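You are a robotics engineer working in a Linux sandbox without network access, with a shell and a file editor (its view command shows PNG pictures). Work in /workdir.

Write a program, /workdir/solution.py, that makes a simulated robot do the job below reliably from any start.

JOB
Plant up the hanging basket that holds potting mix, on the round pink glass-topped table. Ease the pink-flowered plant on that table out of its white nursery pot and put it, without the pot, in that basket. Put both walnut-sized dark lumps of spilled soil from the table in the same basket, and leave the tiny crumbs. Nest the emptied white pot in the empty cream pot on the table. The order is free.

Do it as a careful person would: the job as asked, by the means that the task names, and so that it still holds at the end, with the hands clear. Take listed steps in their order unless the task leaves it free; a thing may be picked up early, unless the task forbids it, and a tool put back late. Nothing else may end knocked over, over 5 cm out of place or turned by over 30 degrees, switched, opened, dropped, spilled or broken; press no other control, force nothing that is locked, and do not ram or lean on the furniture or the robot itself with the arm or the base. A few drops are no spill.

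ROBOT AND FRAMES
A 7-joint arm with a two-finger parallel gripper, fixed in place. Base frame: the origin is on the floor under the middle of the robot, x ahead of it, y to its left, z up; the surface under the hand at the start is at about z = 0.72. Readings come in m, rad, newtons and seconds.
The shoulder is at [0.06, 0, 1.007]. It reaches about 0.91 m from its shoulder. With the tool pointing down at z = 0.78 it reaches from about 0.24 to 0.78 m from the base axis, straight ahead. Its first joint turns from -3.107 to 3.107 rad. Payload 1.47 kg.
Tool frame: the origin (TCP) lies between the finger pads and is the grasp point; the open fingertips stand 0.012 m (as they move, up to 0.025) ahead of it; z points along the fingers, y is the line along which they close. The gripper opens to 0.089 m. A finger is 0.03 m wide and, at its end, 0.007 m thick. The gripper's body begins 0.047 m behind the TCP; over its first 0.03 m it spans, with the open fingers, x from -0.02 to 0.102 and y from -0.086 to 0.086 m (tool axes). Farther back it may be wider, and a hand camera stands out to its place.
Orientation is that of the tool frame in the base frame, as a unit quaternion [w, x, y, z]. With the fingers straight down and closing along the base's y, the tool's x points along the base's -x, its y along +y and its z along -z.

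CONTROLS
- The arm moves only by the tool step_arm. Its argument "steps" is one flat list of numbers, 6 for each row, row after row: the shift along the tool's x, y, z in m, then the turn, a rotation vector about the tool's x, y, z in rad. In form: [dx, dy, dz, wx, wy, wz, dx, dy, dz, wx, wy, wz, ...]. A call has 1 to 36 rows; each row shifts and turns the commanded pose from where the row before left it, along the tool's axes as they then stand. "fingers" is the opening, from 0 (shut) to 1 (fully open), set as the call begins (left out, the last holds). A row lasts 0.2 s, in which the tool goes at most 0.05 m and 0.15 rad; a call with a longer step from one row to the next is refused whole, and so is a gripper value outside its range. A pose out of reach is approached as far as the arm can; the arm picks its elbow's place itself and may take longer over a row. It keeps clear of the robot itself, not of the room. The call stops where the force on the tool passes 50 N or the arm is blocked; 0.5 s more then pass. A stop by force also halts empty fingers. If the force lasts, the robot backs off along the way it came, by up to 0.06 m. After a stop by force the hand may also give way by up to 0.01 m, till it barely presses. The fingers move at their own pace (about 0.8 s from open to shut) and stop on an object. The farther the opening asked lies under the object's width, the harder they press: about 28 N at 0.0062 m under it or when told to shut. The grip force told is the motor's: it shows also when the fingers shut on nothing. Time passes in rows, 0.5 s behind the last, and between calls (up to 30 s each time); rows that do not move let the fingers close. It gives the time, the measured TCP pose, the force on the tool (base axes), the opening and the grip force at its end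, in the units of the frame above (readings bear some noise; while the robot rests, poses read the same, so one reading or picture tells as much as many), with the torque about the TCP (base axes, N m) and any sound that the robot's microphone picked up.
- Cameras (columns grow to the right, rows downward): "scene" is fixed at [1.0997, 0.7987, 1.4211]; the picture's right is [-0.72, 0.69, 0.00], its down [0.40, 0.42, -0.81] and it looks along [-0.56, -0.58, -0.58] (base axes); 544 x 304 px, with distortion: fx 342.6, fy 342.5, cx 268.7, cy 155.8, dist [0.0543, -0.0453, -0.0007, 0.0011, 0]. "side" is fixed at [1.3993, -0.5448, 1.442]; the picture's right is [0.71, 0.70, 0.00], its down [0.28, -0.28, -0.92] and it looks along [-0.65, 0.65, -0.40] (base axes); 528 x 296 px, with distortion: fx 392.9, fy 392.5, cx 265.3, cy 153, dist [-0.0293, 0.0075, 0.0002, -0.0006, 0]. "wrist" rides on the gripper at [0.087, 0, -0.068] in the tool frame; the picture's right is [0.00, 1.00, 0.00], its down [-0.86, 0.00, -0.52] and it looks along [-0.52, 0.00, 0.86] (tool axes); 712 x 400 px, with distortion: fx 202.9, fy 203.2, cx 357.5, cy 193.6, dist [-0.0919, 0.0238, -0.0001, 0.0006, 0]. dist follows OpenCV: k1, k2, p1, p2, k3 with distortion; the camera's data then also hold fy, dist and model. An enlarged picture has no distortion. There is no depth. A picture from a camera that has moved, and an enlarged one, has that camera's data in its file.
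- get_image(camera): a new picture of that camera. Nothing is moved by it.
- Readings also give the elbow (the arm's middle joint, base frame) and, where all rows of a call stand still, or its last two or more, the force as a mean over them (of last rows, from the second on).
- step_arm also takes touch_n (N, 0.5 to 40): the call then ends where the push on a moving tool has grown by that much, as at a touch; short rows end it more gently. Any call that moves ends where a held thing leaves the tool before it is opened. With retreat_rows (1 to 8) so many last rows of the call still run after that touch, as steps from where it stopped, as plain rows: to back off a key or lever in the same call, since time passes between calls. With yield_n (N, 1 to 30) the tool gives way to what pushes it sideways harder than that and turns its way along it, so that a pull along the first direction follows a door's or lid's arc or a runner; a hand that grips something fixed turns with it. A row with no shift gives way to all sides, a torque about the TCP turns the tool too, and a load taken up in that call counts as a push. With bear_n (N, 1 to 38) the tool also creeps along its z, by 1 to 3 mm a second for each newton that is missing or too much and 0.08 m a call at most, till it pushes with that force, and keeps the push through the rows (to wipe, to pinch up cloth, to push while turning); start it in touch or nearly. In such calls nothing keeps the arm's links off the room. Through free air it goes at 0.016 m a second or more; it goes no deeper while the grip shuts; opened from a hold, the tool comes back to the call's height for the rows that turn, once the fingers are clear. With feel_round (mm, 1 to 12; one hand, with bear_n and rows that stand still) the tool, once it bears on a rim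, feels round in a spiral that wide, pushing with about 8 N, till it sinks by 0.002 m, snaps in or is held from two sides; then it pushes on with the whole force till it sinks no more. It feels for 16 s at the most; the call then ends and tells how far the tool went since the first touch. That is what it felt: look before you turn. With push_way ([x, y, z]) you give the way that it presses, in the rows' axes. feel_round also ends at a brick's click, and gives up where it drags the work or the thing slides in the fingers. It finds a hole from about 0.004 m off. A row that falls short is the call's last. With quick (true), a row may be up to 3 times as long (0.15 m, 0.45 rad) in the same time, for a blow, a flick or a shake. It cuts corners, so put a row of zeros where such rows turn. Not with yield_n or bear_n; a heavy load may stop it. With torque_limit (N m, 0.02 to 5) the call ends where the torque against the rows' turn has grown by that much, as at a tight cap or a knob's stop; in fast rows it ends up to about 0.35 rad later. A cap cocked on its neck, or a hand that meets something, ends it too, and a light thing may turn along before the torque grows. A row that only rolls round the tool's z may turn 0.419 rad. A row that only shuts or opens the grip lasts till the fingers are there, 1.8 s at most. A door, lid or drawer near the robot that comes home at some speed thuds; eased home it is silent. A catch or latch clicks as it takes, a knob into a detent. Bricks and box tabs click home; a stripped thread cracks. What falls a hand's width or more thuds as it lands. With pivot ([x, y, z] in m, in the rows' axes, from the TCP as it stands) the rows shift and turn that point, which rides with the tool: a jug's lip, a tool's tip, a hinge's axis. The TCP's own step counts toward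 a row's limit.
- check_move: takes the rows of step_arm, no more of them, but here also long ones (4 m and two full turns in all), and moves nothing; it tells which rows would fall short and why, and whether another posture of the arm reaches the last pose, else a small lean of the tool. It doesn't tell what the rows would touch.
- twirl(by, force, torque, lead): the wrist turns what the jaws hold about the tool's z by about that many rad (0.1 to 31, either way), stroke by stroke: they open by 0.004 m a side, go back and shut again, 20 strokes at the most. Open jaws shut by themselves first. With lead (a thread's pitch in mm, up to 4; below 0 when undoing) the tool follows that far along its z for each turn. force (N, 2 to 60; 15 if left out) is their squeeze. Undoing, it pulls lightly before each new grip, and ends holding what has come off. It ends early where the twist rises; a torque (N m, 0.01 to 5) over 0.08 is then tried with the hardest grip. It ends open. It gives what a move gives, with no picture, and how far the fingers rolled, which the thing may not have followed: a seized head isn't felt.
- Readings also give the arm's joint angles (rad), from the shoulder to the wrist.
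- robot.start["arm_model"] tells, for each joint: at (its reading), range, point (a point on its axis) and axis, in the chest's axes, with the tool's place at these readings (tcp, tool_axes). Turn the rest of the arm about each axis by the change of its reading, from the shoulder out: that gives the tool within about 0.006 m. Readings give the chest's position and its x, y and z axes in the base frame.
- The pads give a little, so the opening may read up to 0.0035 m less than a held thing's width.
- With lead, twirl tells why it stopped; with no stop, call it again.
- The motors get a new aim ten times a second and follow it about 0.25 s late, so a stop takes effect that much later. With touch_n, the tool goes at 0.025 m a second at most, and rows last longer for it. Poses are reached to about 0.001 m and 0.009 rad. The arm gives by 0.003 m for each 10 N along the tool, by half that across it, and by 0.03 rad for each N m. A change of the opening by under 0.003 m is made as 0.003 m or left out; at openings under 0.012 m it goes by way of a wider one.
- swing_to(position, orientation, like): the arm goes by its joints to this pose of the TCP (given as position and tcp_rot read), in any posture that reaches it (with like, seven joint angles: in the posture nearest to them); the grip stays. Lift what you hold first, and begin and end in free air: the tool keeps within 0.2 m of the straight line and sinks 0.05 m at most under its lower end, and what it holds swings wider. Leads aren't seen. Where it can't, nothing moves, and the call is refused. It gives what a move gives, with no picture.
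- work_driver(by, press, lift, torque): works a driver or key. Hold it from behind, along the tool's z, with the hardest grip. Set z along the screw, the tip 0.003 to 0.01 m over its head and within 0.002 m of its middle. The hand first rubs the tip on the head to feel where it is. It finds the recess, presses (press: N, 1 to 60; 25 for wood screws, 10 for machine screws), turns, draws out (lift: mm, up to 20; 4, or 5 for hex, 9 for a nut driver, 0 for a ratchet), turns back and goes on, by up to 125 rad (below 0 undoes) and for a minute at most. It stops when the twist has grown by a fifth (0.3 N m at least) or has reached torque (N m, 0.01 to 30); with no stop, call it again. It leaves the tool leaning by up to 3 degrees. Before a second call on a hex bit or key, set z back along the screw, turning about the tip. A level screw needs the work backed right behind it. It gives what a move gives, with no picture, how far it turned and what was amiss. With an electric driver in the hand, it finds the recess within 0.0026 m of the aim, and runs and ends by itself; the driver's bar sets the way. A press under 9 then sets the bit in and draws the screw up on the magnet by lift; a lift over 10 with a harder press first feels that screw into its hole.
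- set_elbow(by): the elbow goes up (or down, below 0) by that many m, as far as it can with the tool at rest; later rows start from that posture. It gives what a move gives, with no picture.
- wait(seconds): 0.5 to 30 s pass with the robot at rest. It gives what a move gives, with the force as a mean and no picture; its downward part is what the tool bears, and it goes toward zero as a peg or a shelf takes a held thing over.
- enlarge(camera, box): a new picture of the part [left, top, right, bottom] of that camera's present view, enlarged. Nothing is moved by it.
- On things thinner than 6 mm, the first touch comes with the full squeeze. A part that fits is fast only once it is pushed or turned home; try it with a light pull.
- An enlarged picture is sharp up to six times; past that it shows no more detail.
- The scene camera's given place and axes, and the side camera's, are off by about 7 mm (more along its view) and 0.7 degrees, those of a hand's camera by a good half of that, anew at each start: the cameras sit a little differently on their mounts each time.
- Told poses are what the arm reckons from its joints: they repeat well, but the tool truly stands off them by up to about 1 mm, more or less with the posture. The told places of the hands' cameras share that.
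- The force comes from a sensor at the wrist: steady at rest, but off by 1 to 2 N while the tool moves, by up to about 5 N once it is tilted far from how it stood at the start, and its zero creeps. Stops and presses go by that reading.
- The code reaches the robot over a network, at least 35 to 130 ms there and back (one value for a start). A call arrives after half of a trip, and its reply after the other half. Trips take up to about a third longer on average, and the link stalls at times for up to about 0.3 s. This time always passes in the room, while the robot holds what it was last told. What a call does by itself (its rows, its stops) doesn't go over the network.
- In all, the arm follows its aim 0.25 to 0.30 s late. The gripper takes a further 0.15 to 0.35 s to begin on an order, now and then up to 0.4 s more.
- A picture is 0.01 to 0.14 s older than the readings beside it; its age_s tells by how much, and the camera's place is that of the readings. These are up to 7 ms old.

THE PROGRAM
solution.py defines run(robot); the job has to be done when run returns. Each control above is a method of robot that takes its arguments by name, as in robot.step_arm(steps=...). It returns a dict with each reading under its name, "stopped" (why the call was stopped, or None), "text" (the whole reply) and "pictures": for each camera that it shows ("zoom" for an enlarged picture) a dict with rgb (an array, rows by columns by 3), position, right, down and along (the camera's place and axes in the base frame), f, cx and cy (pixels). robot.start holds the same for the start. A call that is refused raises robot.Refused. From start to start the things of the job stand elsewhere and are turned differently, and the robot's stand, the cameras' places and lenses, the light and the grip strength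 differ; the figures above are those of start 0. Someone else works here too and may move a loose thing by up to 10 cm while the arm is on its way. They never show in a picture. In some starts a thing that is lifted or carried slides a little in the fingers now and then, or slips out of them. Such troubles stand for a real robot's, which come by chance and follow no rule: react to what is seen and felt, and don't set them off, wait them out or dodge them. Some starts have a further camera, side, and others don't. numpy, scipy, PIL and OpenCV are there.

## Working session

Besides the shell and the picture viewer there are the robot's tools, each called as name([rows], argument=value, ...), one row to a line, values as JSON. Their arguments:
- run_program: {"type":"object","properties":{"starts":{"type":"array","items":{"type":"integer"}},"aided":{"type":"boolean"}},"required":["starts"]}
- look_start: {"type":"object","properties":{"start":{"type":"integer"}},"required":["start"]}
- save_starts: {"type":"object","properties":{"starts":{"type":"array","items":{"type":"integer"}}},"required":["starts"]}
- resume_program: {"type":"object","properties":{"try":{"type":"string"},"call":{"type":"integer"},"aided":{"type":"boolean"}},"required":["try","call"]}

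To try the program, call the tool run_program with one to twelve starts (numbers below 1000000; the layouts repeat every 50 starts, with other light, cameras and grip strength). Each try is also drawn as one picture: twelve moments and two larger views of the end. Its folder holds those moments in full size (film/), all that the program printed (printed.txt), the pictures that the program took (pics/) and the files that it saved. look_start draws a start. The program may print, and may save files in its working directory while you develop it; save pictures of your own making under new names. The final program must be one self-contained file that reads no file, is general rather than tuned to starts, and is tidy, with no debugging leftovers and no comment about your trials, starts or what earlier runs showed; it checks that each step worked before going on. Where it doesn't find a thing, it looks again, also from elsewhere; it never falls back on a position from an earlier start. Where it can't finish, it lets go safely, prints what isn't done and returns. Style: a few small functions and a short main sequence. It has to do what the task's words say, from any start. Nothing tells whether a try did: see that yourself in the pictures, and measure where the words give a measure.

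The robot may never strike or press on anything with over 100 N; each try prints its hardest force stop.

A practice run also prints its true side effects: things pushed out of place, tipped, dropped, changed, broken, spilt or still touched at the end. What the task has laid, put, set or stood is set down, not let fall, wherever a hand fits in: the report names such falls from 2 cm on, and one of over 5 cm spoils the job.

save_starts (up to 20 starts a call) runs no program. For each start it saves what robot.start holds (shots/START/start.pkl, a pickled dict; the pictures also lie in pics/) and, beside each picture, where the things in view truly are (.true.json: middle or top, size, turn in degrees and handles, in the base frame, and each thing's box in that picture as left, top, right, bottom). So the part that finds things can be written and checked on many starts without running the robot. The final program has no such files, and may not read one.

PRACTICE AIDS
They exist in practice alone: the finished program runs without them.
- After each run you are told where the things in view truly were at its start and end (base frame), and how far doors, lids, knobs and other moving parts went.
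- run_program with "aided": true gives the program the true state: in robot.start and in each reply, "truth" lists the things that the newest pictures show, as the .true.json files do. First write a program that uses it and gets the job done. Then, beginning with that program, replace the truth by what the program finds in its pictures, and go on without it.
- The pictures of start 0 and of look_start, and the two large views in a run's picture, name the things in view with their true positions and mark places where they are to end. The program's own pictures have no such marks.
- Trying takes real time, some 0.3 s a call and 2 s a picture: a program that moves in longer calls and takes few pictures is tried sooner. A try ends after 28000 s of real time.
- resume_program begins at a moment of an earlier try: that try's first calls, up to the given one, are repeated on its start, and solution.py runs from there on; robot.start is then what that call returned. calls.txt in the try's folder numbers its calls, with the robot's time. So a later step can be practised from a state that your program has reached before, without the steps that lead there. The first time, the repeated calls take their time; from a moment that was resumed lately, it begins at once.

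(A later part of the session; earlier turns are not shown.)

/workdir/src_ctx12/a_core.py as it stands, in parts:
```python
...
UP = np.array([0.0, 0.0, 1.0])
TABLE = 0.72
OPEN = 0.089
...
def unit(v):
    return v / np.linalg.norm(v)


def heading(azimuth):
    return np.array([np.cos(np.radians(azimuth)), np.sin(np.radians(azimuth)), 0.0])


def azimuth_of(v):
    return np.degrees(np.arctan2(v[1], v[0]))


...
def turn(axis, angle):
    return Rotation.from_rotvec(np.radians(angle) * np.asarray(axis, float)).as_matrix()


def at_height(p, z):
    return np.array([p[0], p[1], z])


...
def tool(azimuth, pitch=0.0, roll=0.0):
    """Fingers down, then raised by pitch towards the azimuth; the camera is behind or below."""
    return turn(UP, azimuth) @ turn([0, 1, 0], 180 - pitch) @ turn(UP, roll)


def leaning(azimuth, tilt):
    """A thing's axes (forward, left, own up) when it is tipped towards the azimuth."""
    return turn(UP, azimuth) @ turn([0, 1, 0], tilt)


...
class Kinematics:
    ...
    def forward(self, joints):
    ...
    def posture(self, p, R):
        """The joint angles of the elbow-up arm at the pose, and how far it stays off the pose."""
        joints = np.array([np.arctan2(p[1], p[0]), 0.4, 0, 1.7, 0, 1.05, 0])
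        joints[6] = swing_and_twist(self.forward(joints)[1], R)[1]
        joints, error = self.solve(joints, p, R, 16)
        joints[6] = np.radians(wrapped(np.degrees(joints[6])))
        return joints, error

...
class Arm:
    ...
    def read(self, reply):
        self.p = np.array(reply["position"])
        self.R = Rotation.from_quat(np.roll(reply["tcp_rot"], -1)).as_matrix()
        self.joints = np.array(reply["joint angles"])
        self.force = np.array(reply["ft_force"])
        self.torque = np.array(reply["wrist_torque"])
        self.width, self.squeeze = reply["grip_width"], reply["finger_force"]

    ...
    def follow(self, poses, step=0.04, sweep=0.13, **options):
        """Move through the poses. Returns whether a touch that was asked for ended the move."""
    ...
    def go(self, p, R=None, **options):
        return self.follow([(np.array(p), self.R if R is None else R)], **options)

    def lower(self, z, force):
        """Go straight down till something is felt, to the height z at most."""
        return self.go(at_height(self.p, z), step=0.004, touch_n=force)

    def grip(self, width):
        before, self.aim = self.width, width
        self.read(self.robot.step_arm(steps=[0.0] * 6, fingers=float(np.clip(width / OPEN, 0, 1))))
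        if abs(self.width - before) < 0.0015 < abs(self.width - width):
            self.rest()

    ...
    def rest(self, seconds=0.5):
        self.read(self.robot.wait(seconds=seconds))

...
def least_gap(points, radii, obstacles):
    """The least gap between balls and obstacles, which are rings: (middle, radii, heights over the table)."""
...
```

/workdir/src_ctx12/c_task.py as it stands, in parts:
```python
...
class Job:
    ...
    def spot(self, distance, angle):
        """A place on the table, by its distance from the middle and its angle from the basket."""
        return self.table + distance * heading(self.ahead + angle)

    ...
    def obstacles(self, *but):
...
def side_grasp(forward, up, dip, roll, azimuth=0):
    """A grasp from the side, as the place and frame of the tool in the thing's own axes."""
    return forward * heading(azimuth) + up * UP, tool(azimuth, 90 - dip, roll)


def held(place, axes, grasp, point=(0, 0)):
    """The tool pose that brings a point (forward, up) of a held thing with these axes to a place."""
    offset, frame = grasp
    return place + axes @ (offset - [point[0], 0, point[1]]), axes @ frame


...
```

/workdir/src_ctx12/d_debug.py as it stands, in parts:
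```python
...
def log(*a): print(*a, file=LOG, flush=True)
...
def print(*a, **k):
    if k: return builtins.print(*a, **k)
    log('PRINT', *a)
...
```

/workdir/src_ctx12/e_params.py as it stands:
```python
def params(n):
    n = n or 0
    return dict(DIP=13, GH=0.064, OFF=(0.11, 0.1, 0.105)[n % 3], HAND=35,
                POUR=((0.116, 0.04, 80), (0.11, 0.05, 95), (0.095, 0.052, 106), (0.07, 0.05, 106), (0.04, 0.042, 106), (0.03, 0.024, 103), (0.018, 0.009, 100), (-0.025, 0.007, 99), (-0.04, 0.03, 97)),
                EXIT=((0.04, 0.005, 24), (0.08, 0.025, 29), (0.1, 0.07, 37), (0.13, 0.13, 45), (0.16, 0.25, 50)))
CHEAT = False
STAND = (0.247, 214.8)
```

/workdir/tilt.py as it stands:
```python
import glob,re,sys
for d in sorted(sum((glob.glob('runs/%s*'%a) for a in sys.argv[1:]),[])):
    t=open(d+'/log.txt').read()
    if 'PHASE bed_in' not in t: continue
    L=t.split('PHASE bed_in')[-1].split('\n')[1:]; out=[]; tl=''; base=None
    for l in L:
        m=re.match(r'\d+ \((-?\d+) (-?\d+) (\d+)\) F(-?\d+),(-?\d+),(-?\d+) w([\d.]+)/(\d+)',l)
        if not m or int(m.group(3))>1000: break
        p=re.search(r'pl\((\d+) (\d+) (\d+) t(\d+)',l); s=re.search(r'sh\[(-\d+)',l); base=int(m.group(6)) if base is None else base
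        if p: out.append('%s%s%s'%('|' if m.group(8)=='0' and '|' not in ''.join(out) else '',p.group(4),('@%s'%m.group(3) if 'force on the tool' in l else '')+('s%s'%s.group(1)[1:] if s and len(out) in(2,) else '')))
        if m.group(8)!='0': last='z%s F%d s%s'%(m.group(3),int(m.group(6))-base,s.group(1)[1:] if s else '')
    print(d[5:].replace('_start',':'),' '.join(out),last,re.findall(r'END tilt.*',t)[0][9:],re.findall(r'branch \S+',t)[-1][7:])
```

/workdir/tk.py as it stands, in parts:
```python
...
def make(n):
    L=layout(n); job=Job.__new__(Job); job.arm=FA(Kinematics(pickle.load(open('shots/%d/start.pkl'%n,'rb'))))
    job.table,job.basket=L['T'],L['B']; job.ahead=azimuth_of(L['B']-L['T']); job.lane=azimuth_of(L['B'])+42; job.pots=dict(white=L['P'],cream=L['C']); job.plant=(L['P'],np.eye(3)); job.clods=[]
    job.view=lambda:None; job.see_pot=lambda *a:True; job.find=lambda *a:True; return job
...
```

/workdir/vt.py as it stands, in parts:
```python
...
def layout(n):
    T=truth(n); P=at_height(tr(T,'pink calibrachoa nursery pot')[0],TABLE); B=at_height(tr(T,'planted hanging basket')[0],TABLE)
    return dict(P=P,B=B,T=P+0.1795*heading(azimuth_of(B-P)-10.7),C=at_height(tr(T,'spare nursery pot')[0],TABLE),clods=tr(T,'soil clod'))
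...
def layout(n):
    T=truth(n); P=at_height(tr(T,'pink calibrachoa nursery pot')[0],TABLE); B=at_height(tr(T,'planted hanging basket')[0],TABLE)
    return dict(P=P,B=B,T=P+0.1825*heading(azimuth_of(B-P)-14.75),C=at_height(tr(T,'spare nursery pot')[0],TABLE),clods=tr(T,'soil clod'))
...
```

```bash
cd /workdir && cat > ta.py <<'E'
from tk import *
seen=set()
for n in range(50):
    k=tuple(np.round(layout(n)['T'][:2],2))
    if k in seen: continue
    seen.add(k); job=make(n); K=job.arm.kinematics; job.plant=(job.spot(.25,183),leaning(0,69))
    print(n,np.array(k),'B r %.2f az %.0f ahead %.0f'%(np.hypot(*job.basket[:2]),azimuth_of(job.basket),job.ahead))
    for off in (0,10,20,30,42,50,60):
        lane=azimuth_of(job.basket)+off; spot=job.basket+0.105*heading(lane); row=[]
        for z,lean,tw in ((0.905,4,0),(0.8,12,7),(0.79,6,-7)):
            p,R=held(at_height(spot,z),leaning(lane+tw,lean),side_grasp(-0.004,GH,DIP,0)); q,e=K.posture(p,R)
            _,_,pts,ax=K.forward(q); fore=pts[4]-np.outer([0,0.07,0.14],ax[4])
            row.append('e%.0f j4 %.2f j5 %.1f j6 %.2f j7 %.1f g%.0f'%(e*1e3,q[3],q[4],q[5],q[6],1e3*least_gap(fore,0.055,job.obstacles()[:3])))
        print('  ',off,' | '.join(row))
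E
python3 ta.py
```

```text
0 [0.58 0.24] B r 0.78 az 29 ahead 55
   0 e0 j4 1.37 j5 0.0 j6 -0.43 j7 -3.0 g38 | e0 j4 1.23 j5 0.1 j6 -0.33 j7 2.7 g-18 | e0 j4 1.24 j5 0.2 j6 -0.45 j7 -2.8 g-40
   10 e0 j4 1.38 j5 -0.0 j6 -0.40 j7 2.7 g44 | e0 j4 0.96 j5 1.6 j6 -0.05 j7 1.0 g86 | e0 j4 1.24 j5 0.0 j6 -0.52 j7 3.1 g-42
   20 e0 j4 1.15 j5 2.0 j6 0.19 j7 0.9 g160 | e0 j4 1.06 j5 1.6 j6 0.27 j7 1.2 g74 | e0 j4 1.28 j5 -0.2 j6 -0.47 j7 2.7 g-45
   30 e0 j4 1.23 j5 1.8 j6 0.41 j7 1.0 g148 | e0 j4 1.08 j5 1.5 j6 0.48 j7 1.2 g71 | e0 j4 1.12 j5 2.2 j6 0.26 j7 0.6 g71
   42 e0 j4 1.24 j5 1.6 j6 0.65 j7 1.1 g141 | e0 j4 1.04 j5 1.4 j6 0.71 j7 1.2 g69 | e0 j4 1.21 j5 1.9 j6 0.50 j7 0.8 g56
   50 e0 j4 1.21 j5 1.5 j6 0.81 j7 1.2 g139 | e0 j4 0.98 j5 1.3 j6 0.87 j7 1.3 g68 | e0 j4 1.23 j5 1.7 j6 0.64 j7 0.9 g50
   60 e0 j4 1.13 j5 1.4 j6 1.01 j7 1.2 g136 | e0 j4 0.85 j5 1.2 j6 1.07 j7 1.3 g66 | e0 j4 1.20 j5 1.6 j6 0.82 j7 1.0 g46
1 [0.54 0.34] B r 0.81 az 37 ahead 55
   0 e0 j4 1.13 j5 0.0 j6 -0.32 j7 -3.0 g38 | e0 j4 0.93 j5 0.1 j6 -0.19 j7 2.8 g-19 | e0 j4 0.95 j5 0.3 j6 -0.30 j7 -2.8 g-40
   10 e0 j4 1.13 j5 0.1 j6 -0.29 j7 2.6 g47 | e0 j4 0.79 j5 1.0 j6 0.02 j7 1.6 g38 | e0 j4 0.96 j5 0.0 j6 -0.38 j7 3.1 g-42
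   20 e0 j4 0.94 j5 1.7 j6 0.14 j7 1.2 g141 | e0 j4 0.80 j5 1.3 j6 0.28 j7 1.5 g51 | e0 j4 1.00 j5 -0.2 j6 -0.33 j7 2.7 g-45
   30 e0 j4 1.01 j5 1.6 j6 0.38 j7 1.2 g135 | e0 j4 0.79 j5 1.3 j6 0.49 j7 1.4 g53 | e0 j4 0.86 j5 1.8 j6 0.19 j7 0.9 g55
   42 e0 j4 1.01 j5 1.5 j6 0.64 j7 1.3 g131 | e0 j4 0.70 j5 1.2 j6 0.74 j7 1.4 g53 | e0 j4 0.98 j5 1.7 j6 0.46 j7 1.0 g44
   50 e0 j4 0.96 j5 1.4 j6 0.80 j7 1.3 g129 | e0 j4 0.52 j5 1.2 j6 0.93 j7 1.5 g50 | e0 j4 0.99 j5 1.6 j6 0.62 j7 1.1 g40
   60 e0 j4 0.84 j5 1.3 j6 1.01 j7 1.3 g126 | e12 j4 0.66 j5 1.1 j6 1.06 j7 1.4 g55 | e0 j4 0.96 j5 1.5 j6 0.81 j7 1.1 g36
3 [0.51 0.31] B r 0.76 az 37 ahead 55
   0 e0 j4 1.48 j5 0.0 j6 -0.48 j7 -3.0 g38 | e0 j4 1.35 j5 0.1 j6 -0.39 j7 2.7 g-18 | e0 j4 1.35 j5 0.2 j6 -0.50 j7 -2.8 g-40
   10 e0 j4 1.48 j5 -0.0 j6 -0.46 j7 2.7 g43 | e0 j4 1.18 j5 0.9 j6 -0.34 j7 1.2 g70 | e0 j4 1.36 j5 0.0 j6 -0.58 j7 3.1 g-43
   20 e0 j4 1.25 j5 2.1 j6 0.21 j7 0.7 g167 | e0 j4 1.16 j5 1.7 j6 0.27 j7 1.0 g84 | e0 j4 1.39 j5 -0.2 j6 -0.53 j7 2.7 g-45
   30 e0 j4 1.33 j5 1.9 j6 0.42 j7 1.0 g153 | e0 j4 1.19 j5 1.6 j6 0.47 j7 1.1 g78 | e0 j4 1.23 j5 2.3 j6 0.30 j7 0.5 g76
   42 e0 j4 1.34 j5 1.7 j6 0.65 j7 1.1 g145 | e0 j4 1.17 j5 1.5 j6 0.70 j7 1.2 g74 | e0 j4 1.31 j5 2.0 j6 0.51 j7 0.8 g60
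   50 e0 j4 1.32 j5 1.6 j6 0.80 j7 1.1 g142 | e0 j4 1.12 j5 1.4 j6 0.84 j7 1.2 g73 | e0 j4 1.33 j5 1.8 j6 0.65 j7 0.9 g55
   60 e0 j4 1.25 j5 1.5 j6 0.99 j7 1.2 g140 | e0 j4 1.03 j5 1.3 j6 1.03 j7 1.2 g72 | e0 j4 1.31 j5 1.6 j6 0.82 j7 0.9 g50
5 [0.54 0.27] B r 0.77 az 33 ahead 55
   0 e0 j4 1.44 j5 0.0 j6 -0.46 j7 -3.0 g38 | e0 j4 1.30 j5 0.1 j6 -0.37 j7 2.7 g-18 | e0 j4 1.31 j5 0.2 j6 -0.48 j7 -2.8 g-40
   10 e0 j4 1.44 j5 -0.0 j6 -0.43 j7 2.7 g44 | e0 j4 0.94 j5 1.7 j6 -0.15 j7 0.7 g108 | e0 j4 1.32 j5 0.0 j6 -0.56 j7 3.1 g-42
   20 e0 j4 1.21 j5 2.1 j6 0.20 j7 0.8 g164 | e0 j4 1.12 j5 1.7 j6 0.27 j7 1.1 g81 | e0 j4 1.35 j5 -0.2 j6 -0.51 j7 2.7 g-45
   30 e0 j4 1.29 j5 1.9 j6 0.41 j7 1.0 g151 | e0 j4 1.15 j5 1.6 j6 0.47 j7 1.1 g75 | e0 j4 1.18 j5 2.2 j6 0.28 j7 0.5 g75
   42 e0 j4 1.31 j5 1.7 j6 0.65 j7 1.1 g144 | e0 j4 1.12 j5 1.4 j6 0.70 j7 1.2 g72 | e0 j4 1.28 j5 1.9 j6 0.50 j7 0.8 g59
   50 e0 j4 1.28 j5 1.6 j6 0.80 j7 1.1 g141 | e0 j4 1.07 j5 1.3 j6 0.85 j7 1.2 g71 | e0 j4 1.29 j5 1.8 j6 0.65 j7 0.9 g53
   60 e0 j4 1.21 j5 1.4 j6 1.00 j7 1.2 g139 | e0 j4 0.97 j5 1.2 j6 1.04 j7 1.2 g70 | e0 j4 1.27 j5 1.6 j6 0.82 j7 1.0 g48
6 [0.58 0.31] B r 0.81 az 34 ahead 55
   0 e0 j4 1.06 j5 0.0 j6 -0.29 j7 -3.0 g38 | e0 j4 0.84 j5 0.1 j6 -0.15 j7 2.8 g-20 | e0 j4 0.86 j5 0.3 j6 -0.26 j7 -2.8 g-40
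   10 e0 j4 1.07 j5 0.1 j6 -0.26 j7 2.6 g47 | e0 j4 0.72 j5 1.0 j6 0.06 j7 1.8 g30 | e0 j4 0.87 j5 0.0 j6 -0.34 j7 3.1 g-43
   20 e0 j4 0.89 j5 1.6 j6 0.14 j7 1.2 g134 | e0 j4 0.72 j5 1.2 j6 0.30 j7 1.6 g44 | e0 j4 0.93 j5 -0.2 j6 -0.30 j7 2.7 g-45
   30 e0 j4 0.96 j5 1.6 j6 0.38 j7 1.3 g131 | e0 j4 0.70 j5 1.2 j6 0.51 j7 1.5 g48 | e0 j4 0.81 j5 1.8 j6 0.18 j7 1.0 g48
   42 e0 j4 0.95 j5 1.5 j6 0.64 j7 1.3 g128 | e0 j4 0.55 j5 1.2 j6 0.77 j7 1.5 g47 | e0 j4 0.92 j5 1.7 j6 0.46 j7 1.1 g40
   50 e0 j4 0.89 j5 1.4 j6 0.81 j7 1.3 g126 | e5 j4 0.27 j5 1.1 j6 0.97 j7 1.6 g40 | e0 j4 0.93 j5 1.6 j6 0.62 j7 1.1 g36
   60 e0 j4 0.74 j5 1.3 j6 1.03 j7 1.4 g123 | e23 j4 0.50 j5 1.1 j6 1.10 j7 1.4 g50 | e0 j4 0.89 j5 1.5 j6 0.82 j7 1.2 g33
34 [0.61 0.27] B r 0.83 az 30 ahead 55
   0 e0 j4 0.97 j5 0.0 j6 -0.25 j7 -3.0 g37 | e0 j4 0.69 j5 0.1 j6 -0.07 j7 2.8 g-19 | e0 j4 0.71 j5 0.4 j6 -0.19 j7 -2.8 g-40
   10 e0 j4 0.98 j5 0.1 j6 -0.22 j7 2.6 g49 | e0 j4 0.59 j5 0.8 j6 0.12 j7 1.9 g18 | e0 j4 0.73 j5 0.0 j6 -0.27 j7 3.1 g-43
   20 e0 j4 0.82 j5 1.5 j6 0.15 j7 1.4 g125 | e0 j4 0.57 j5 1.1 j6 0.34 j7 1.7 g34 | e0 j4 0.80 j5 -0.3 j6 -0.23 j7 2.7 g-45
   30 e0 j4 0.87 j5 1.5 j6 0.39 j7 1.4 g126 | e0 j4 0.50 j5 1.1 j6 0.55 j7 1.6 g38 | e0 j4 0.72 j5 1.6 j6 0.18 j7 1.1 g38
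   42 e0 j4 0.86 j5 1.4 j6 0.65 j7 1.4 g124 | e7 j4 0.23 j5 1.0 j6 0.83 j7 1.7 g33 | e0 j4 0.83 j5 1.6 j6 0.46 j7 1.1 g35
   50 e0 j4 0.78 j5 1.4 j6 0.82 j7 1.4 g122 | e18 j4 0.54 j5 1.1 j6 0.91 j7 1.5 g47 | e0 j4 0.84 j5 1.5 j6 0.63 j7 1.2 g32
   60 e0 j4 0.55 j5 1.3 j6 1.05 j7 1.5 g117 | e33 j4 0.46 j5 1.1 j6 1.10 j7 1.4 g48 | e0 j4 0.78 j5 1.4 j6 0.83 j7 1.2 g29
37 [0.34 0.53] B r 0.76 az 66 ahead 100
   0 e0 j4 1.26 j5 0.0 j6 -0.37 j7 -2.9 g39 | e0 j4 1.10 j5 0.1 j6 -0.28 j7 2.8 g-20 | e0 j4 1.11 j5 0.3 j6 -0.36 j7 -2.8 g-40
   10 e0 j4 1.26 j5 0.1 j6 -0.36 j7 2.7 g45 | e0 j4 0.96 j5 0.9 j6 -0.14 j7 1.5 g47 | e0 j4 1.11 j5 0.1 j6 -0.45 j7 -3.1 g-42
   20 e0 j4 1.02 j5 1.9 j6 0.12 j7 0.9 g155 | e0 j4 0.94 j5 1.5 j6 0.23 j7 1.3 g64 | e0 j4 1.15 j5 -0.1 j6 -0.42 j7 2.7 g-45
   30 e0 j4 1.12 j5 1.7 j6 0.36 j7 1.1 g143 | e0 j4 0.96 j5 1.4 j6 0.45 j7 1.3 g63 | e0 j4 0.97 j5 2.1 j6 0.18 j7 0.6 g69
   42 e0 j4 1.14 j5 1.6 j6 0.61 j7 1.2 g137 | e0 j4 0.91 j5 1.3 j6 0.69 j7 1.3 g62 | e0 j4 1.10 j5 1.8 j6 0.44 j7 0.9 g52
   50 e0 j4 1.11 j5 1.5 j6 0.77 j7 1.2 g135 | e0 j4 0.84 j5 1.3 j6 0.85 j7 1.3 g61 | e0 j4 1.12 j5 1.7 j6 0.60 j7 1.0 g46
   60 e0 j4 1.02 j5 1.4 j6 0.97 j7 1.3 g132 | e0 j4 0.66 j5 1.2 j6 1.06 j7 1.4 g59 | e0 j4 1.10 j5 1.6 j6 0.78 j7 1.0 g42
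```

```bash
cd /workdir && cat src/p5.py; python3 tilt.py 102 103 104 | cut -c1-170; cat vt.py | head -40; ls runs/104_start39 runs/104_start39/film | head -60; grep -n "" runs/104_start39/calls.txt | sed -n '172,178p' | cut -c1-150
```

```text
def report(robot, arm, tag):
    for cam in ('side', 'scene', 'wrist'):
        robot.get_image(camera=cam); T = robot.last['truth']
        pl = [t for t in T if t['name'] == 'pink calibrachoa plant']; sh = [t for t in T if t['name'] == 'pink calibrachoa shoots']
        if pl and len(sh) > 2: break
    c = np.array(pl[0]['centre']); ax = [np.array(t['axis']) for t in sh]
    A = unit(max((np.cross(x, y) for x in ax for y in ax), key=np.linalg.norm)); A *= np.sign(A @ (np.array(sh[0]['pivot']) - c))
    u = unit(at_height(arm.R[:, 2], 0)); v = np.cross(UP, u); f = c - 0.0525 * A
    log('SEQ', tag, 'foot %.0f %.0f z%.0f' % ((f - B) @ u * 1000, (f - B) @ v * 1000, f[2] * 1000), 'lean f%.0f l%.0f' % (np.degrees(np.arcsin(A @ u)), np.degrees(np.arcsin(A @ v))),
        'tcp z%.0f h%.0f dip %.0f' % (arm.p[2] * 1000, (arm.p - f) @ A * 1000, -np.degrees(np.arcsin(arm.R[2, 2]))), 'F', np.round(arm.force), 'w%.1f/%.0f' % (arm.width * 1000, arm.squeeze), 'sh', min(int(t['now']) for t in sh))
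def probe(robot):
    global B
    arm = Arm(robot); B = np.array([0.643, 0.415, 0.72]); az = azimuth_of(arm.R[:, 2]); u = heading(az)
    report(robot, arm, 'start')
    grasp = side_grasp(-0.004, GH, DIP, 0); spot = B + 0.06 * u
    def pose(z, lean, twist=0): return held(at_height(spot, z), leaning(az + twist, lean), (0, 0), grasp)
    arm.go(*pose(0.85, 14), step=0.01, sweep=0.06); arm.rest(); f0 = arm.force[2]
    arm.go(*pose(0.78, 14), step=0.004, touch_n=3); report(robot, arm, 'touch')
    z = arm.p[2] - pose(0, 14)[0][2]
    for k, lean in enumerate((14, 13, 12, 10, 8, 6, 5)):
        if z > 0.783 and arm.force[2] - f0 < 10: z -= 0.005
        arm.follow([pose(z, lean, 7), pose(z, lean, -7), pose(z, lean)], sweep=0.07); arm.rest()
        report(robot, arm, 'w%d' % k)
    start = arm.p; arm.grip(OPEN); arm.rest(1); report(robot, arm, 'open')
    for back, rise, dip in ((0.015, 0.003, 4), (0.04, 0.015, 9), (0.11, 0.07, 16), (0.16, 0.24, 30)):
        arm.go(start - back * u + rise * UP, tool(az, 90 - DIP - 5 - dip), step=0.007, sweep=0.05); report(robot, arm, 'exit')
102:23 4 5 8s15 16 20@885 22@879 23 23 23 23 22 |21 25 z854 F10 s21 26 [0.26 0.35 0.9 ] 50/32
102:25 10 11 12s16 19 24@876 25@871 26 26 28 29 28 |27 30 z848 F13 s22 30 [0.27 0.43 0.86] 40/22
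102:26 2 3 3s16 11 11@892 12@887 12 13 15 17 16 16 |13 7 9 z860 F10 s17 9 [0.14 0.08 0.99] 45/30
102:27 8 10 13 21 21@878 21@874 22 23 23 24 25 |18 27 z849 F9 s29 27 [0.29 0.36 0.89] 40/28
102:28 6 7 8 16 16@881 16@874 17 19 20 22 22 |17 27 z851 F13 s29 27 [0.35 0.3  0.89] 40/26
102:29 2 3 4s11 12 13@895 17 18 18 17 15 14 |15 14 z866 F7 s14 19 [0.21 0.26 0.94] 45/36
102:30 5 7 7s15 15 15@875 15@870 16 17 17 19 18 |15 20 z851 F13 s18 20 [0.19 0.28 0.94] 35/24
103:2 4 5 5 13 13@889 13@882 15 17 18 19 19 |14 8 z856 F9 s23 10 [0.16 0.04 0.99] 40/30
103:31 7 8 8s26 15 15@883 16@878 19 19 20 21 22 23 |25 z850 F9 s15 25 [0.16 0.39 0.91] 110/34
103:32 5 6 7 15 15@896 16@891 18 20 20 21 22 |21 25 z864 F11 s24 25 [0.23 0.35 0.91] 35/24
103:33 5 6 6 14 14@893 16@888 18 18 18 19 18 18 |15 10 z861 F10 s19 10 [0.13 0.11 0.99] 35/23
103:34 5 6 6s15 14 14@890 14@884 15 15 15 15 15 14 |14 z859 F11 s21 13 [0.12 0.2  0.97] 40/23
103:35 4 5 5 14 14@889 17@884 17 19 20 21 22 |21 15 z858 F9 s23 15 [0.12 0.23 0.97] 40/33
103:36 13 14 14 22 23@898 24 24 23 23 23 23 |22 27 z868 F10 s24 27 [0.31 0.33 0.89] 35/27
104:37 10 11 12s11 19 30@873 30 30 31 32 33 |30 33 z845 F8 s30 34 [0.04 0.55 0.83] 40/27
104:38 11 13 14s16 22 28@877 30@872 31 33 33 34 32 z859 F4 s25 68 [0.74 0.56 0.38] 45/27
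104:39 12 13 14s14 21 24@889 28@877 27 26 25 24 24 |21 19 z854 F9 s23 19 [0.22 0.24 0.94] 40/23
104:40 17 17 18 26 25@884 22 21 21 21 21 |23 z857 F11 s34 23 [0.11 0.37 0.92] 110/101
104:41 4 4 4s15 12 12@895 13@890 18 18 17 23 z879 F2 s16 67 [0.67 0.63 0.38] -120/30
104:42 4 5 6s12 14 16@888 19@881 21 22 22 22 23 24 |24 27 z856 F9 s22 27 [0.27 0.36 0.89] 40/31
104:43 4 10 11s14 18 23@882 27@872 28 29 30 31 31 30 |28 26 32 z849 F13 s28 31 [0.4  0.34 0.85] 40/26
104:44 8 9 10s19 18 22@885 24@875 26 29 32 33 33 |33 38 z850 F13 s27 37 [0.38 0.47 0.8 ] -120/35
from tools import *
import time
exec(open('/workdir/src/a_core.py').read()+open('/workdir/src/b_view.py').read())
np.set_printoptions(precision=3,suppress=True,linewidth=200)
def tr(T,n): return [np.array(t['centre']) for t in T if t['name']==n]
def layout(n):
    T=truth(n); P=at_height(tr(T,'pink calibrachoa nursery pot')[0],TABLE); B=at_height(tr(T,'planted hanging basket')[0],TABLE)
    return dict(P=P,B=B,T=P+0.1795*heading(azimuth_of(B-P)-10.7),C=at_height(tr(T,'spare nursery pot')[0],TABLE),clods=tr(T,'soil clod'))
def mk(s,T): return View(s['pic']).classify(T,[placed(h,s['p'],s['R']) for h in hand_parts(s['width'])])
def paint(m): return np.dstack([np.clip(-m,0,1)*160,np.clip(m,0,1)*255,0*m]).astype(np.uint8)
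def draw(im,v,pts,c=(255,255,0)):
    h=cv2.convexHull(np.round(v.pixels(pts)*16).astype(np.int32)); cv2.polylines(im,[h],True,c,1,cv2.LINE_AA,4); return im
def layout(n):
    T=truth(n); P=at_height(tr(T,'pink calibrachoa nursery pot')[0],TABLE); B=at_height(tr(T,'planted hanging basket')[0],TABLE)
    return dict(P=P,B=B,T=P+0.1825*heading(azimuth_of(B-P)-14.75),C=at_height(tr(T,'spare nursery pot')[0],TABLE),clods=tr(T,'soil clod'))
def ball_truth(TT):
    c=tr(TT,'pink calibrachoa plant')[0]; sh=[t for t in TT if t['name']=='pink calibrachoa shoots']; ax=[np.array(t['axis']) for t in sh]
    A=unit(max((np.cross(x,y) for x in ax for y in ax),key=np.linalg.norm)); A*=np.sign(A@(np.array(sh[0]['pivot'])-c))
    t=min(sh,key=lambda t:(np.array(t['centre'])-c)@A); d=np.array(t['pivot'])-c
    e=unit(np.cross(t['axis'],A)); br=turn(A,20)@(e*np.sign(e@d)); top=unit(UP-A*A[2])
    return c-0.0525*A,leaning(azimuth_of(A),np.degrees(np.arccos(A[2]))),np.degrees(np.arctan2(br@np.cross(top,A),br@top)),br
runs/104_start39:
calls.txt
film
film.png
log.txt
pics
printed.txt
snap01_see_table.pkl
snap02_see_table.pkl
snap03_see_clods.pkl
snap04_see_clods.pkl
snap05_measure_clod.pkl
snap06_grasp_clod.pkl
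snap07_see_clods.pkl
snap08_see_clods.pkl
snap09_measure_clod.pkl
snap10_grasp_clod.pkl
snap11_see_clods.pkl
snap12_see_clods.pkl
snap13_lambda.pkl
snap14_lambda.pkl
snap15_see_potted.pkl
snap16_see_potted.pkl
snap17_see_again.pkl
snap18_see_again.pkl
snap19_see_pots.pkl
snap20_see_pots.pkl
snap21_pinch_pot.pkl
snap22_see_ball.pkl
snap23_see_ball.pkl
snap24_see_ball.pkl
snap25_see_ball.pkl
snap26_grasp_ball.pkl
snap27_see_planted.pkl
snap28_see_planted.pkl
solution.py
zoom021.pkl
zoom051.pkl

runs/104_start39/film:
00_0s.png
01_20s.png
02_43s.png
03_61s.png
04_84s.png
05_108s.png
06_145s.png
07_174s.png
08_219s.png
09_258s.png
10_323s.png
11_368s.png
172:172 306.2 s step_arm
173:173 308.2 s step_arm
174:174 311.9 s step_arm
175:175 313.6 s step_arm
176:176 318.2 s step_arm
177:177 319.9 s step_arm
178:178 321.0 s wait
```

View /workdir/start0/pics/000_scene.png

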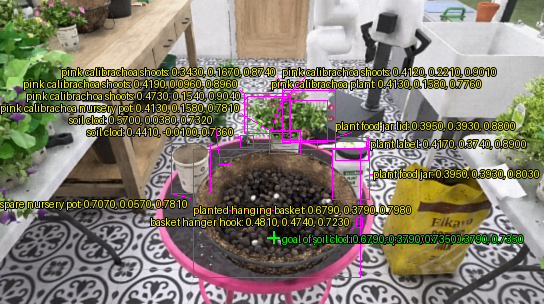

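```bash
cd /workdir && for s in 37 38 39 41 42 43 44; do echo -n "$s: "; sed -n '/PHASE bed_in/,$p' runs/104_start$s/log.txt | sed -n '3p' | cut -c1-100; done
cat > src/p10.py <<'E'
def report(robot, arm, tag):
    T = robot.last['truth']
    for cam in ('side', 'scene', 'wrist', None):
        pl = [t for t in T if t['name'] == 'pink calibrachoa plant']; sh = [t for t in T if t['name'] == 'pink calibrachoa shoots']
        if pl and len(sh) > 3 or cam is None: break
        try: robot.get_image(camera=cam); T = robot.last['truth']
        except robot.Refused: pass
    if not pl or len(sh) < 3: return
    c = np.array(pl[0]['centre']); ax = [np.array(t['axis']) for t in sh]
    A = unit(max((np.cross(x, y) for x in ax for y in ax), key=np.linalg.norm)); A *= np.sign(A @ (np.array(sh[0]['pivot']) - c))
    u = heading(LANE); v = np.cross(UP, u); f = c - 0.0525 * A
    ss = sorted((int(azimuth_of(np.array(t['pivot']) - c - A * (A @ (np.array(t['pivot']) - c))) - LANE) % 360, int(t['now'])) for t in sh)
    log('SEQ', tag, 'foot %.0f,%.0f,%.0f' % ((f - B) @ u * 1000, (f - B) @ v * 1000, f[2] * 1000), 'LEAN %.0f,%.0f' % (np.degrees(np.arcsin(A @ u)), np.degrees(np.arcsin(A @ v))),
        'tcp %.0f,%.0f h%.0f d%.0f' % ((arm.p - B) @ u * 1000, arm.p[2] * 1000, (arm.p - f) @ A * 1000, -np.degrees(np.arcsin(arm.R[2, 2]))),
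        'F%.0f,%.0f,%.0f' % ((arm.force - F0) @ u, (arm.force - F0) @ v, (arm.force - F0)[2]), 'w%.0f/%.0f' % (arm.width * 1000, arm.squeeze), 'j3 %.1f j4 %.1f' % tuple(arm.joints[2:4]), ' '.join('%d:%d' % s for s in ss if tag == 'start' or abs(s[1]) > 7))
def probe(robot):
    global B, LANE, F0
    arm = Arm(robot); robot.get_image(camera='scene'); B = at_height([t for t in robot.last['truth'] if t['name'] == 'planted hanging basket'][0]['centre'], TABLE)
    LANE = lane = azimuth_of(B) + V['lane']; u = heading(lane); F0 = arm.force
    grasp = side_grasp(-0.004, GH, DIP, 0)
    def pose(off, z, lean, twist=0): return held(at_height(B + off * u, z), leaning(lane + twist, lean), grasp)
    arm.go(*pose(V['off'], 0.905, 4), step=0.025); arm.rest(); F0 = arm.force
    report(robot, arm, 'start')
    V['bed'](robot, arm, pose, lambda tag: report(robot, arm, tag))
    start = arm.p; arm.grip(OPEN); arm.rest(1); report(robot, arm, 'open')
    for k, (back, rise, dip) in enumerate(V.get('exit', EXIT)):
        arm.go(start - back * u + rise * UP, tool(lane, 90 - dip), step=0.007, sweep=0.05)
        if k < 2: report(robot, arm, 'exit')
    arm.rest(3); report(robot, arm, 'END')
E
cat > src/v.py <<'E'
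def bed(robot, arm, pose, rep):
    off = V['off']
    arm.go(*pose(off, 0.85, 4), step=0.012, sweep=0.06); arm.rest(); load = arm.force[2]
    arm.lower(pose(off, 0.795, 4)[0][2], 2.5); arm.rest(); rep('touch')
    z = arm.p[2] - pose(off, 0, 4)[0][2]
    for k in range(6):
        if z > 0.786 and arm.force[2] - load < 10: z -= 0.005
        arm.follow([pose(off, z, 4, twist) for twist in (6, -6, 0)], sweep=0.07); rep('w%d' % k)
V = dict(lane=34, off=0.108, bed=bed)
E
./b.sh a_core.py b_view.py c_task.py e_params.py d_debug.py p10.py v.py
```

```text
37: 166 (364 295 968) F1,0,-4 w84.3/16 j 0.0 0.2 0.7  pl(360 300 950 t11 y-23) sh[-12]
38: 194 (408 167 969) F-1,2,-7 w84.8/16 j -0.2 0.0 0.7  pl(408 166 950 t13 y-55) sh[-17]
39: 175 (386 123 968) F1,1,-3 w84.2/16 j -0.3 -0.0 0.7  pl(386 125 950 t13 y-56) sh[-14]
41: 174 (449 122 969) F-1,-1,-4 w83.5/18 j -0.4 0.1 0.7  pl(450 126 949 t4 y-62) sh[-15, -11]
42: 166 (383 88 969) F-1,-1,-3 w82.8/16 j -0.4 -0.0 0.7  pl(385 95 954 t5 y-58) sh[-13]
43: 174 (377 120 969) F2,1,-4 w83.7/16 j -0.3 -0.0 0.7  pl(378 124 953 t10 y-56) sh[-14]
44: 166 (433 80 969) F-0,0,-4 w85.6/19 j -0.4 0.0 0.7  pl(433 85 950 t9 y-55) sh[-20]
```

resume_program(try="104_start39", call=175, aided=true)

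```text
start 39: the program ran to its end; ended at 361 s after 22 calls; force stops 0; side effects: none; picture: runs/105_start39/film.png
truly, at the start (base frame, m): planted hanging basket middle [0.643, 0.415, 0.798], turned -35.0 degrees; soil clod middle [0.562, 0.111, 0.736], turned -140.0 degrees; soil clod middle [0.494, 0.148, 0.732], turned -156.0 degrees; pink calibrachoa nursery pot middle [0.378, 0.193, 0.781], turned -165.0 degrees; spare nursery pot middle [0.672, 0.092, 0.781], turned -45.0 degrees; pink calibrachoa shoots middle [0.383, 0.132, 0.896], turned to 0.1 degrees (shut 0.0, open -50.0); pink calibrachoa shoots middle [0.438, 0.189, 0.904], turned to 0.1 degrees (shut 0.0, open -50.0); pink calibrachoa shoots middle [0.376, 0.256, 0.901], turned to 0.2 degrees (shut 0.0, open -50.0); pink calibrachoa shoots middle [0.307, 0.202, 0.874], turned to 0.2 degrees (shut 0.0, open -50.0); plant label middle [0.382, 0.409, 0.89], turned 51.0 degrees; plant food jar lid middle [0.36, 0.428, 0.88], turned -39.0 degrees; plant food jar middle [0.36, 0.428, 0.803], turned -39.0 degrees
truly, at the end (base frame, m): pink calibrachoa plant middle [0.693, 0.505, 0.849], turned -67.0 degrees; planted hanging basket middle [0.645, 0.415, 0.798], turned -35.0 degrees; soil clod middle [0.558, 0.444, 0.81], turned -11.0 degrees; soil clod middle [0.563, 0.389, 0.817], turned -109.0 degrees; pink calibrachoa nursery pot middle [0.671, 0.092, 0.818], turned 170.0 degrees; spare nursery pot middle [0.671, 0.092, 0.781], turned -44.0 degrees; pink calibrachoa shoots middle [0.721, 0.483, 0.979], turned to -0.3 degrees (shut 0.0, open -50.0); pink calibrachoa shoots middle [0.67, 0.57, 0.949], turned to -0.8 degrees (shut 0.0, open -50.0); pink calibrachoa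 shoots middle [0.791, 0.51, 0.95], turned to 0.8 degrees (shut 0.0, open -50.0); pink calibrachoa shoots middle [0.757, 0.595, 0.935], turned to 0.9 degrees (shut 0.0, open -50.0); plant label middle [0.382, 0.409, 0.89], turned 51.0 degrees; plant food jar lid middle [0.36, 0.428, 0.88], turned -39.0 degrees; plant food jar middle [0.36, 0.428, 0.803], turned -39.0 degrees; basket hanger cord middle [0.462, 0.427, 0.723]
truly, parts that move: pink calibrachoa shoots turns from 0 (shut) to -50 (open) degrees: 0.1 at the start, 0.1 to 0.1 on the way, 0.1 at the end; pink calibrachoa shoots turns from 0 (shut) to -50 (open) degrees: 0.1 at the start, 0.1 to 0.1 on the way, 0.1 at the end; pink calibrachoa shoots turns from 0 (shut) to -50 (open) degrees: 0.2 at the start, 0.2 to 0.2 on the way, 0.2 at the end; pink calibrachoa shoots turns from 0 (shut) to -50 (open) degrees: 0.2 at the start, 0.2 to 0.2 on the way, 0.2 at the end; pink calibrachoa shoots turns from 0 (shut) to -50 (open) degrees: -9 at the start, -9 to -9 on the way, -9 at the end; pink calibrachoa shoots turns from 0 (shut) to -50 (open) degrees: 0.2 at the start, 0.2 to 0.2 on the way, 0.2 at the end; pink calibrachoa shoots turns from 0 (shut) to -50 (open) degrees: 0.1 at the start, 0.1 to 0.1 on the way, 0.1 at the end; pink calibrachoa shoots turns from 0 (shut) to -50 (open) degrees: 0.2 at the start, 0.2 to 0.2 on the way, 0.2 at the end
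```

resume_program(try="104_start44", call=166, aided=true)

```text
start 44: the program ran to its end; ended at 347 s after 21 calls; force stops 0; side effects: none; picture: runs/106_start44/film.png
truly, at the start (base frame, m): planted hanging basket middle [0.679, 0.379, 0.798], turned -35.0 degrees; soil clod middle [0.513, 0.042, 0.736], turned -7.0 degrees; soil clod middle [0.567, 0.1, 0.732], turned 144.0 degrees; pink calibrachoa nursery pot middle [0.413, 0.158, 0.781], turned -165.0 degrees; spare nursery pot middle [0.707, 0.057, 0.781], turned -45.0 degrees; pink calibrachoa shoots middle [0.412, 0.221, 0.901], turned to 0.2 degrees (shut 0.0, open -50.0); pink calibrachoa shoots middle [0.343, 0.167, 0.874], turned to 0.2 degrees (shut 0.0, open -50.0); pink calibrachoa shoots middle [0.473, 0.154, 0.904], turned to 0.1 degrees (shut 0.0, open -50.0); plant label middle [0.417, 0.374, 0.89], turned 51.0 degrees; pink calibrachoa shoots middle [0.419, 0.096, 0.896], turned to 0.1 degrees (shut 0.0, open -50.0); plant food jar lid middle [0.395, 0.393, 0.88], turned -39.0 degrees; plant food jar middle [0.395, 0.393, 0.803], turned -39.0 degrees
truly, at the end (base frame, m): pink calibrachoa plant middle [0.75, 0.472, 0.853], turned -69.0 degrees; planted hanging basket middle [0.68, 0.38, 0.798], turned -35.0 degrees; soil clod middle [0.608, 0.378, 0.815], turned 98.0 degrees; soil clod middle [0.603, 0.403, 0.792], turned 46.0 degrees; pink calibrachoa nursery pot middle [0.708, 0.055, 0.818], turned 167.0 degrees; spare nursery pot middle [0.708, 0.056, 0.781], turned -43.0 degrees; pink calibrachoa shoots middle [0.792, 0.431, 0.974], turned to -0.6 degrees (shut 0.0, open -50.0); pink calibrachoa shoots middle [0.742, 0.522, 0.962],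 turned to -0.4 degrees (shut 0.0, open -50.0); pink calibrachoa shoots middle [0.859, 0.459, 0.941], turned to 1.0 degrees (shut 0.0, open -50.0); pink calibrachoa shoots middle [0.828, 0.546, 0.942], turned to 0.8 degrees (shut 0.0, open -50.0); plant label middle [0.417, 0.374, 0.89], turned 51.0 degrees; plant food jar lid middle [0.395, 0.393, 0.88], turned -39.0 degrees; plant food jar middle [0.395, 0.393, 0.803], turned -39.0 degrees
truly, parts that move: pink calibrachoa shoots turns from 0 (shut) to -50 (open) degrees: 0.2 at the start, 0.2 to 0.2 on the way, 0.2 at the end; pink calibrachoa shoots turns from 0 (shut) to -50 (open) degrees: 0.2 at the start, 0.2 to 0.2 on the way, 0.2 at the end; pink calibrachoa shoots turns from 0 (shut) to -50 (open) degrees: 0.1 at the start, 0.1 to 0.1 on the way, 0.1 at the end; pink calibrachoa shoots turns from 0 (shut) to -50 (open) degrees: 0.1 at the start, -0.3 to 0.1 on the way, -0.3 at the end; pink calibrachoa shoots turns from 0 (shut) to -50 (open) degrees: -0.3 at the start, -0.3 to -0.3 on the way, -0.3 at the end; pink calibrachoa shoots turns from 0 (shut) to -50 (open) degrees: 0.1 at the start, 0.1 to 0.1 on the way, 0.1 at the end; pink calibrachoa shoots turns from 0 (shut) to -50 (open) degrees: 0.2 at the start, 0.2 to 0.2 on the way, 0.2 at the end; pink calibrachoa shoots turns from 0 (shut) to -50 (open) degrees: 0.2 at the start, 0.2 to 0.2 on the way, 0.2 at the end
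```

```bash
cd /workdir && ls -d runs/10[5-9]*; for d in $(ls -dv runs/10[5-9]*); do echo == $d; grep "^SEQ\|EXC" $d/log.txt | cut -c5-; done
```

```text
runs/105_start39
runs/106_start44
== runs/105_start39
start foot 97,-1,901 LEAN 13,0 tcp 108,970 h70 d17 F0,0,0 w84/16 j3 0.4 j4 1.3 0:0 89:-14 188:0 276:0
touch foot 94,2,822 LEAN 16,-1 tcp 109,890 h70 d17 F-0,0,1 w84/16 j3 0.4 j4 1.2 89:-12
w0 foot 91,1,817 LEAN 18,-1 tcp 108,885 h70 d17 F-0,-0,1 w84/16 j3 0.4 j4 1.2 93:-10
w1 foot 90,2,814 LEAN 19,-1 tcp 108,881 h69 d17 F-0,-0,2 w84/16 j3 0.5 j4 1.2 90:-9
w2 foot 87,3,809 LEAN 21,-2 tcp 109,875 h69 d17 F-0,-0,4 w84/16 j3 0.5 j4 1.2 92:-8
w3 foot 85,3,805 LEAN 23,-2 tcp 108,870 h69 d17 F-0,-1,5 w84/15 j3 0.5 j4 1.2 94:-11
w4 foot 81,4,802 LEAN 26,-2 tcp 109,865 h69 d17 F0,-1,6 w84/15 j3 0.6 j4 1.2 89:-16
w5 foot 79,3,799 LEAN 27,-2 tcp 109,862 h70 d17 F1,-1,8 w84/16 j3 0.7 j4 1.2 91:-18
open foot 81,3,802 LEAN 25,-4 tcp 109,862 h66 d17 F0,-1,6 w89/0 j3 0.7 j4 1.2 91:-11
exit foot 80,2,803 LEAN 24,-13 tcp 68,864 h49 d24 F0,-0,4 w89/0 j3 0.6 j4 1.4 
exit foot 81,3,802 LEAN 24,-13 tcp 29,888 h56 d29 F-0,0,4 w89/0 j3 0.6 j4 1.6 
END foot 81,3,802 LEAN 24,-13 tcp -51,1112 h224 d50 F-0,-0,3 w89/0 j3 0.1 j4 1.5 
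== runs/106_start44
start foot 103,1,899 LEAN 10,-1 tcp 108,970 h70 d17 F0,0,0 w86/20 j3 0.4 j4 1.2 7:0 98:-19 191:-3 281:1
touch foot 103,2,823 LEAN 10,-1 tcp 108,894 h71 d17 F-0,-0,1 w86/19 j3 0.4 j4 1.2 98:-18
w0 foot 102,3,819 LEAN 11,-1 tcp 108,890 h70 d17 F0,-0,2 w86/19 j3 0.4 j4 1.2 95:-18
w1 foot 102,2,813 LEAN 11,-1 tcp 109,884 h71 d17 F0,-0,4 w86/19 j3 0.5 j4 1.2 94:-18
w2 foot 102,2,810 LEAN 11,-1 tcp 108,880 h70 d17 F1,-1,5 w86/19 j3 0.5 j4 1.2 102:-18
w3 foot 100,2,806 LEAN 12,-1 tcp 109,876 h70 d17 F-0,-0,7 w86/19 j3 0.5 j4 1.2 96:-17
w4 foot 96,3,801 LEAN 15,-2 tcp 108,870 h70 d17 F0,-0,9 w86/19 j3 0.6 j4 1.2 95:-15
w5 foot 95,3,798 LEAN 16,-2 tcp 109,866 h70 d17 F-0,-1,10 w86/19 j3 0.7 j4 1.1 94:-14
open foot 96,4,805 LEAN 16,-3 tcp 109,868 h65 d17 F-0,-0,5 w89/0 j3 0.6 j4 1.1 
exit foot 96,2,803 LEAN 8,-9 tcp 69,862 h55 d24 F0,-0,4 w89/0 j3 0.6 j4 1.3 
exit foot 96,-2,807 LEAN 19,-21 tcp 29,891 h49 d29 F-0,-1,4 w89/0 j3 0.6 j4 1.5 
END foot 96,-2,807 LEAN 19,-21 tcp -52,1116 h219 d50 F0,-0,4 w89/0 j3 0.1 j4 1.5 
```

```bash
cd /workdir && python3 - <<'E'
s=open('src/p10.py').read()
s=s.replace("""    start = arm.p; arm.grip(OPEN); arm.rest(1); report(robot, arm, 'open')
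""","""    arm.grip(OPEN); arm.rest(1); report(robot, arm, 'open')
    if V.get('away'):
        arm.go(arm.p, turn(UP, V['away']) @ arm.R, sweep=0.06); report(robot, arm, 'away')
    start = arm.p; lane = azimuth_of(arm.R[:, 2]); u = heading(lane)
""")
open('src/p10.py','w').write(s)
E
cat > src/v.py <<'E'
def bed(robot, arm, pose, rep):
    off = V['off']
    arm.go(*pose(off, 0.85, 4), step=0.012, sweep=0.06); arm.rest(); load = arm.force[2]
    arm.lower(pose(off, 0.795, 4)[0][2], 2.5); arm.rest(); rep('touch')
    z = arm.p[2] - pose(off, 0, 4)[0][2]
    for k in range(6):
        if z > 0.786 and arm.force[2] - load < 10: z -= 0.005
        off -= 0.004
        arm.follow([pose(off, z, 4, twist) for twist in (6, -6, 0 if k < 5 else -8)], sweep=0.07); rep('w%d' % k)
V = dict(lane=34, off=0.12, bed=bed, away=22)
E
./b.sh a_core.py b_view.py c_task.py e_params.py d_debug.py p10.py v.py
```

```text
(no output)
```

resume_program(try="104_start39", call=175, aided=true)

```text
start 39: the program ran to its end; ended at 362 s after 22 calls; force stops 0; side effects: none; picture: runs/107_start39/film.png
truly, at the start (base frame, m): planted hanging basket middle [0.643, 0.415, 0.798], turned -35.0 degrees; soil clod middle [0.562, 0.111, 0.736], turned -140.0 degrees; soil clod middle [0.494, 0.148, 0.732], turned -156.0 degrees; pink calibrachoa nursery pot middle [0.378, 0.193, 0.781], turned -165.0 degrees; spare nursery pot middle [0.672, 0.092, 0.781], turned -45.0 degrees; pink calibrachoa shoots middle [0.383, 0.132, 0.896], turned to 0.1 degrees (shut 0.0, open -50.0); pink calibrachoa shoots middle [0.438, 0.189, 0.904], turned to 0.1 degrees (shut 0.0, open -50.0); pink calibrachoa shoots middle [0.376, 0.256, 0.901], turned to 0.2 degrees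 (shut 0.0, open -50.0); pink calibrachoa shoots middle [0.307, 0.202, 0.874], turned to 0.2 degrees (shut 0.0, open -50.0); plant label middle [0.382, 0.409, 0.89], turned 51.0 degrees; plant food jar lid middle [0.36, 0.428, 0.88], turned -39.0 degrees; plant food jar middle [0.36, 0.428, 0.803], turned -39.0 degrees
truly, at the end (base frame, m): pink calibrachoa plant middle [0.688, 0.507, 0.848], turned -64.0 degrees; planted hanging basket middle [0.645, 0.415, 0.798], turned -35.0 degrees; soil clod middle [0.558, 0.445, 0.809], turned -9.0 degrees; soil clod middle [0.563, 0.39, 0.817], turned -105.0 degrees; pink calibrachoa nursery pot middle [0.671, 0.092, 0.818], turned 170.0 degrees; spare nursery pot middle [0.671, 0.092, 0.781], turned -44.0 degrees; pink calibrachoa shoots middle [0.698, 0.476, 0.979], turned to -0.2 degrees (shut 0.0, open -50.0); pink calibrachoa shoots middle [0.769, 0.509, 0.963], turned to 0.9 degrees (shut 0.0, open -50.0); pink calibrachoa shoots middle [0.646, 0.561, 0.948], turned to -0.7 degrees (shut 0.0, open -50.0); pink calibrachoa shoots middle [0.732, 0.593, 0.949], turned to 0.9 degrees (shut 0.0, open -50.0); plant label middle [0.382, 0.409, 0.89], turned 51.0 degrees; plant food jar lid middle [0.36, 0.428, 0.88], turned -39.0 degrees; basket hanger cord middle [0.462, 0.427, 0.723]; plant food jar middle [0.36, 0.428, 0.803], turned -39.0 degrees
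truly, parts that move: pink calibrachoa shoots turns from 0 (shut) to -50 (open) degrees: 0.1 at the start, 0.1 to 0.1 on the way, 0.1 at the end; pink calibrachoa shoots turns from 0 (shut) to -50 (open) degrees: 0.1 at the start, 0.1 to 0.1 on the way, 0.1 at the end; pink calibrachoa shoots turns from 0 (shut) to -50 (open) degrees: 0.2 at the start, 0.2 to 0.2 on the way, 0.2 at the end; pink calibrachoa shoots turns from 0 (shut) to -50 (open) degrees: 0.2 at the start, 0.2 to 0.2 on the way, 0.2 at the end; pink calibrachoa shoots turns from 0 (shut) to -50 (open) degrees: -14.8 at the start, -14.8 to -14.8 on the way, -14.8 at the end; pink calibrachoa shoots turns from 0 (shut) to -50 (open) degrees: -0.5 at the start, -0.5 to -0.5 on the way, -0.5 at the end; pink calibrachoa shoots turns from 0 (shut) to -50 (open) degrees: 1 at the start, 1 to 1 on the way, 1 at the end; pink calibrachoa shoots turns from 0 (shut) to -50 (open) degrees: 0.8 at the start, 0.8 to 0.8 on the way, 0.8 at the end
```

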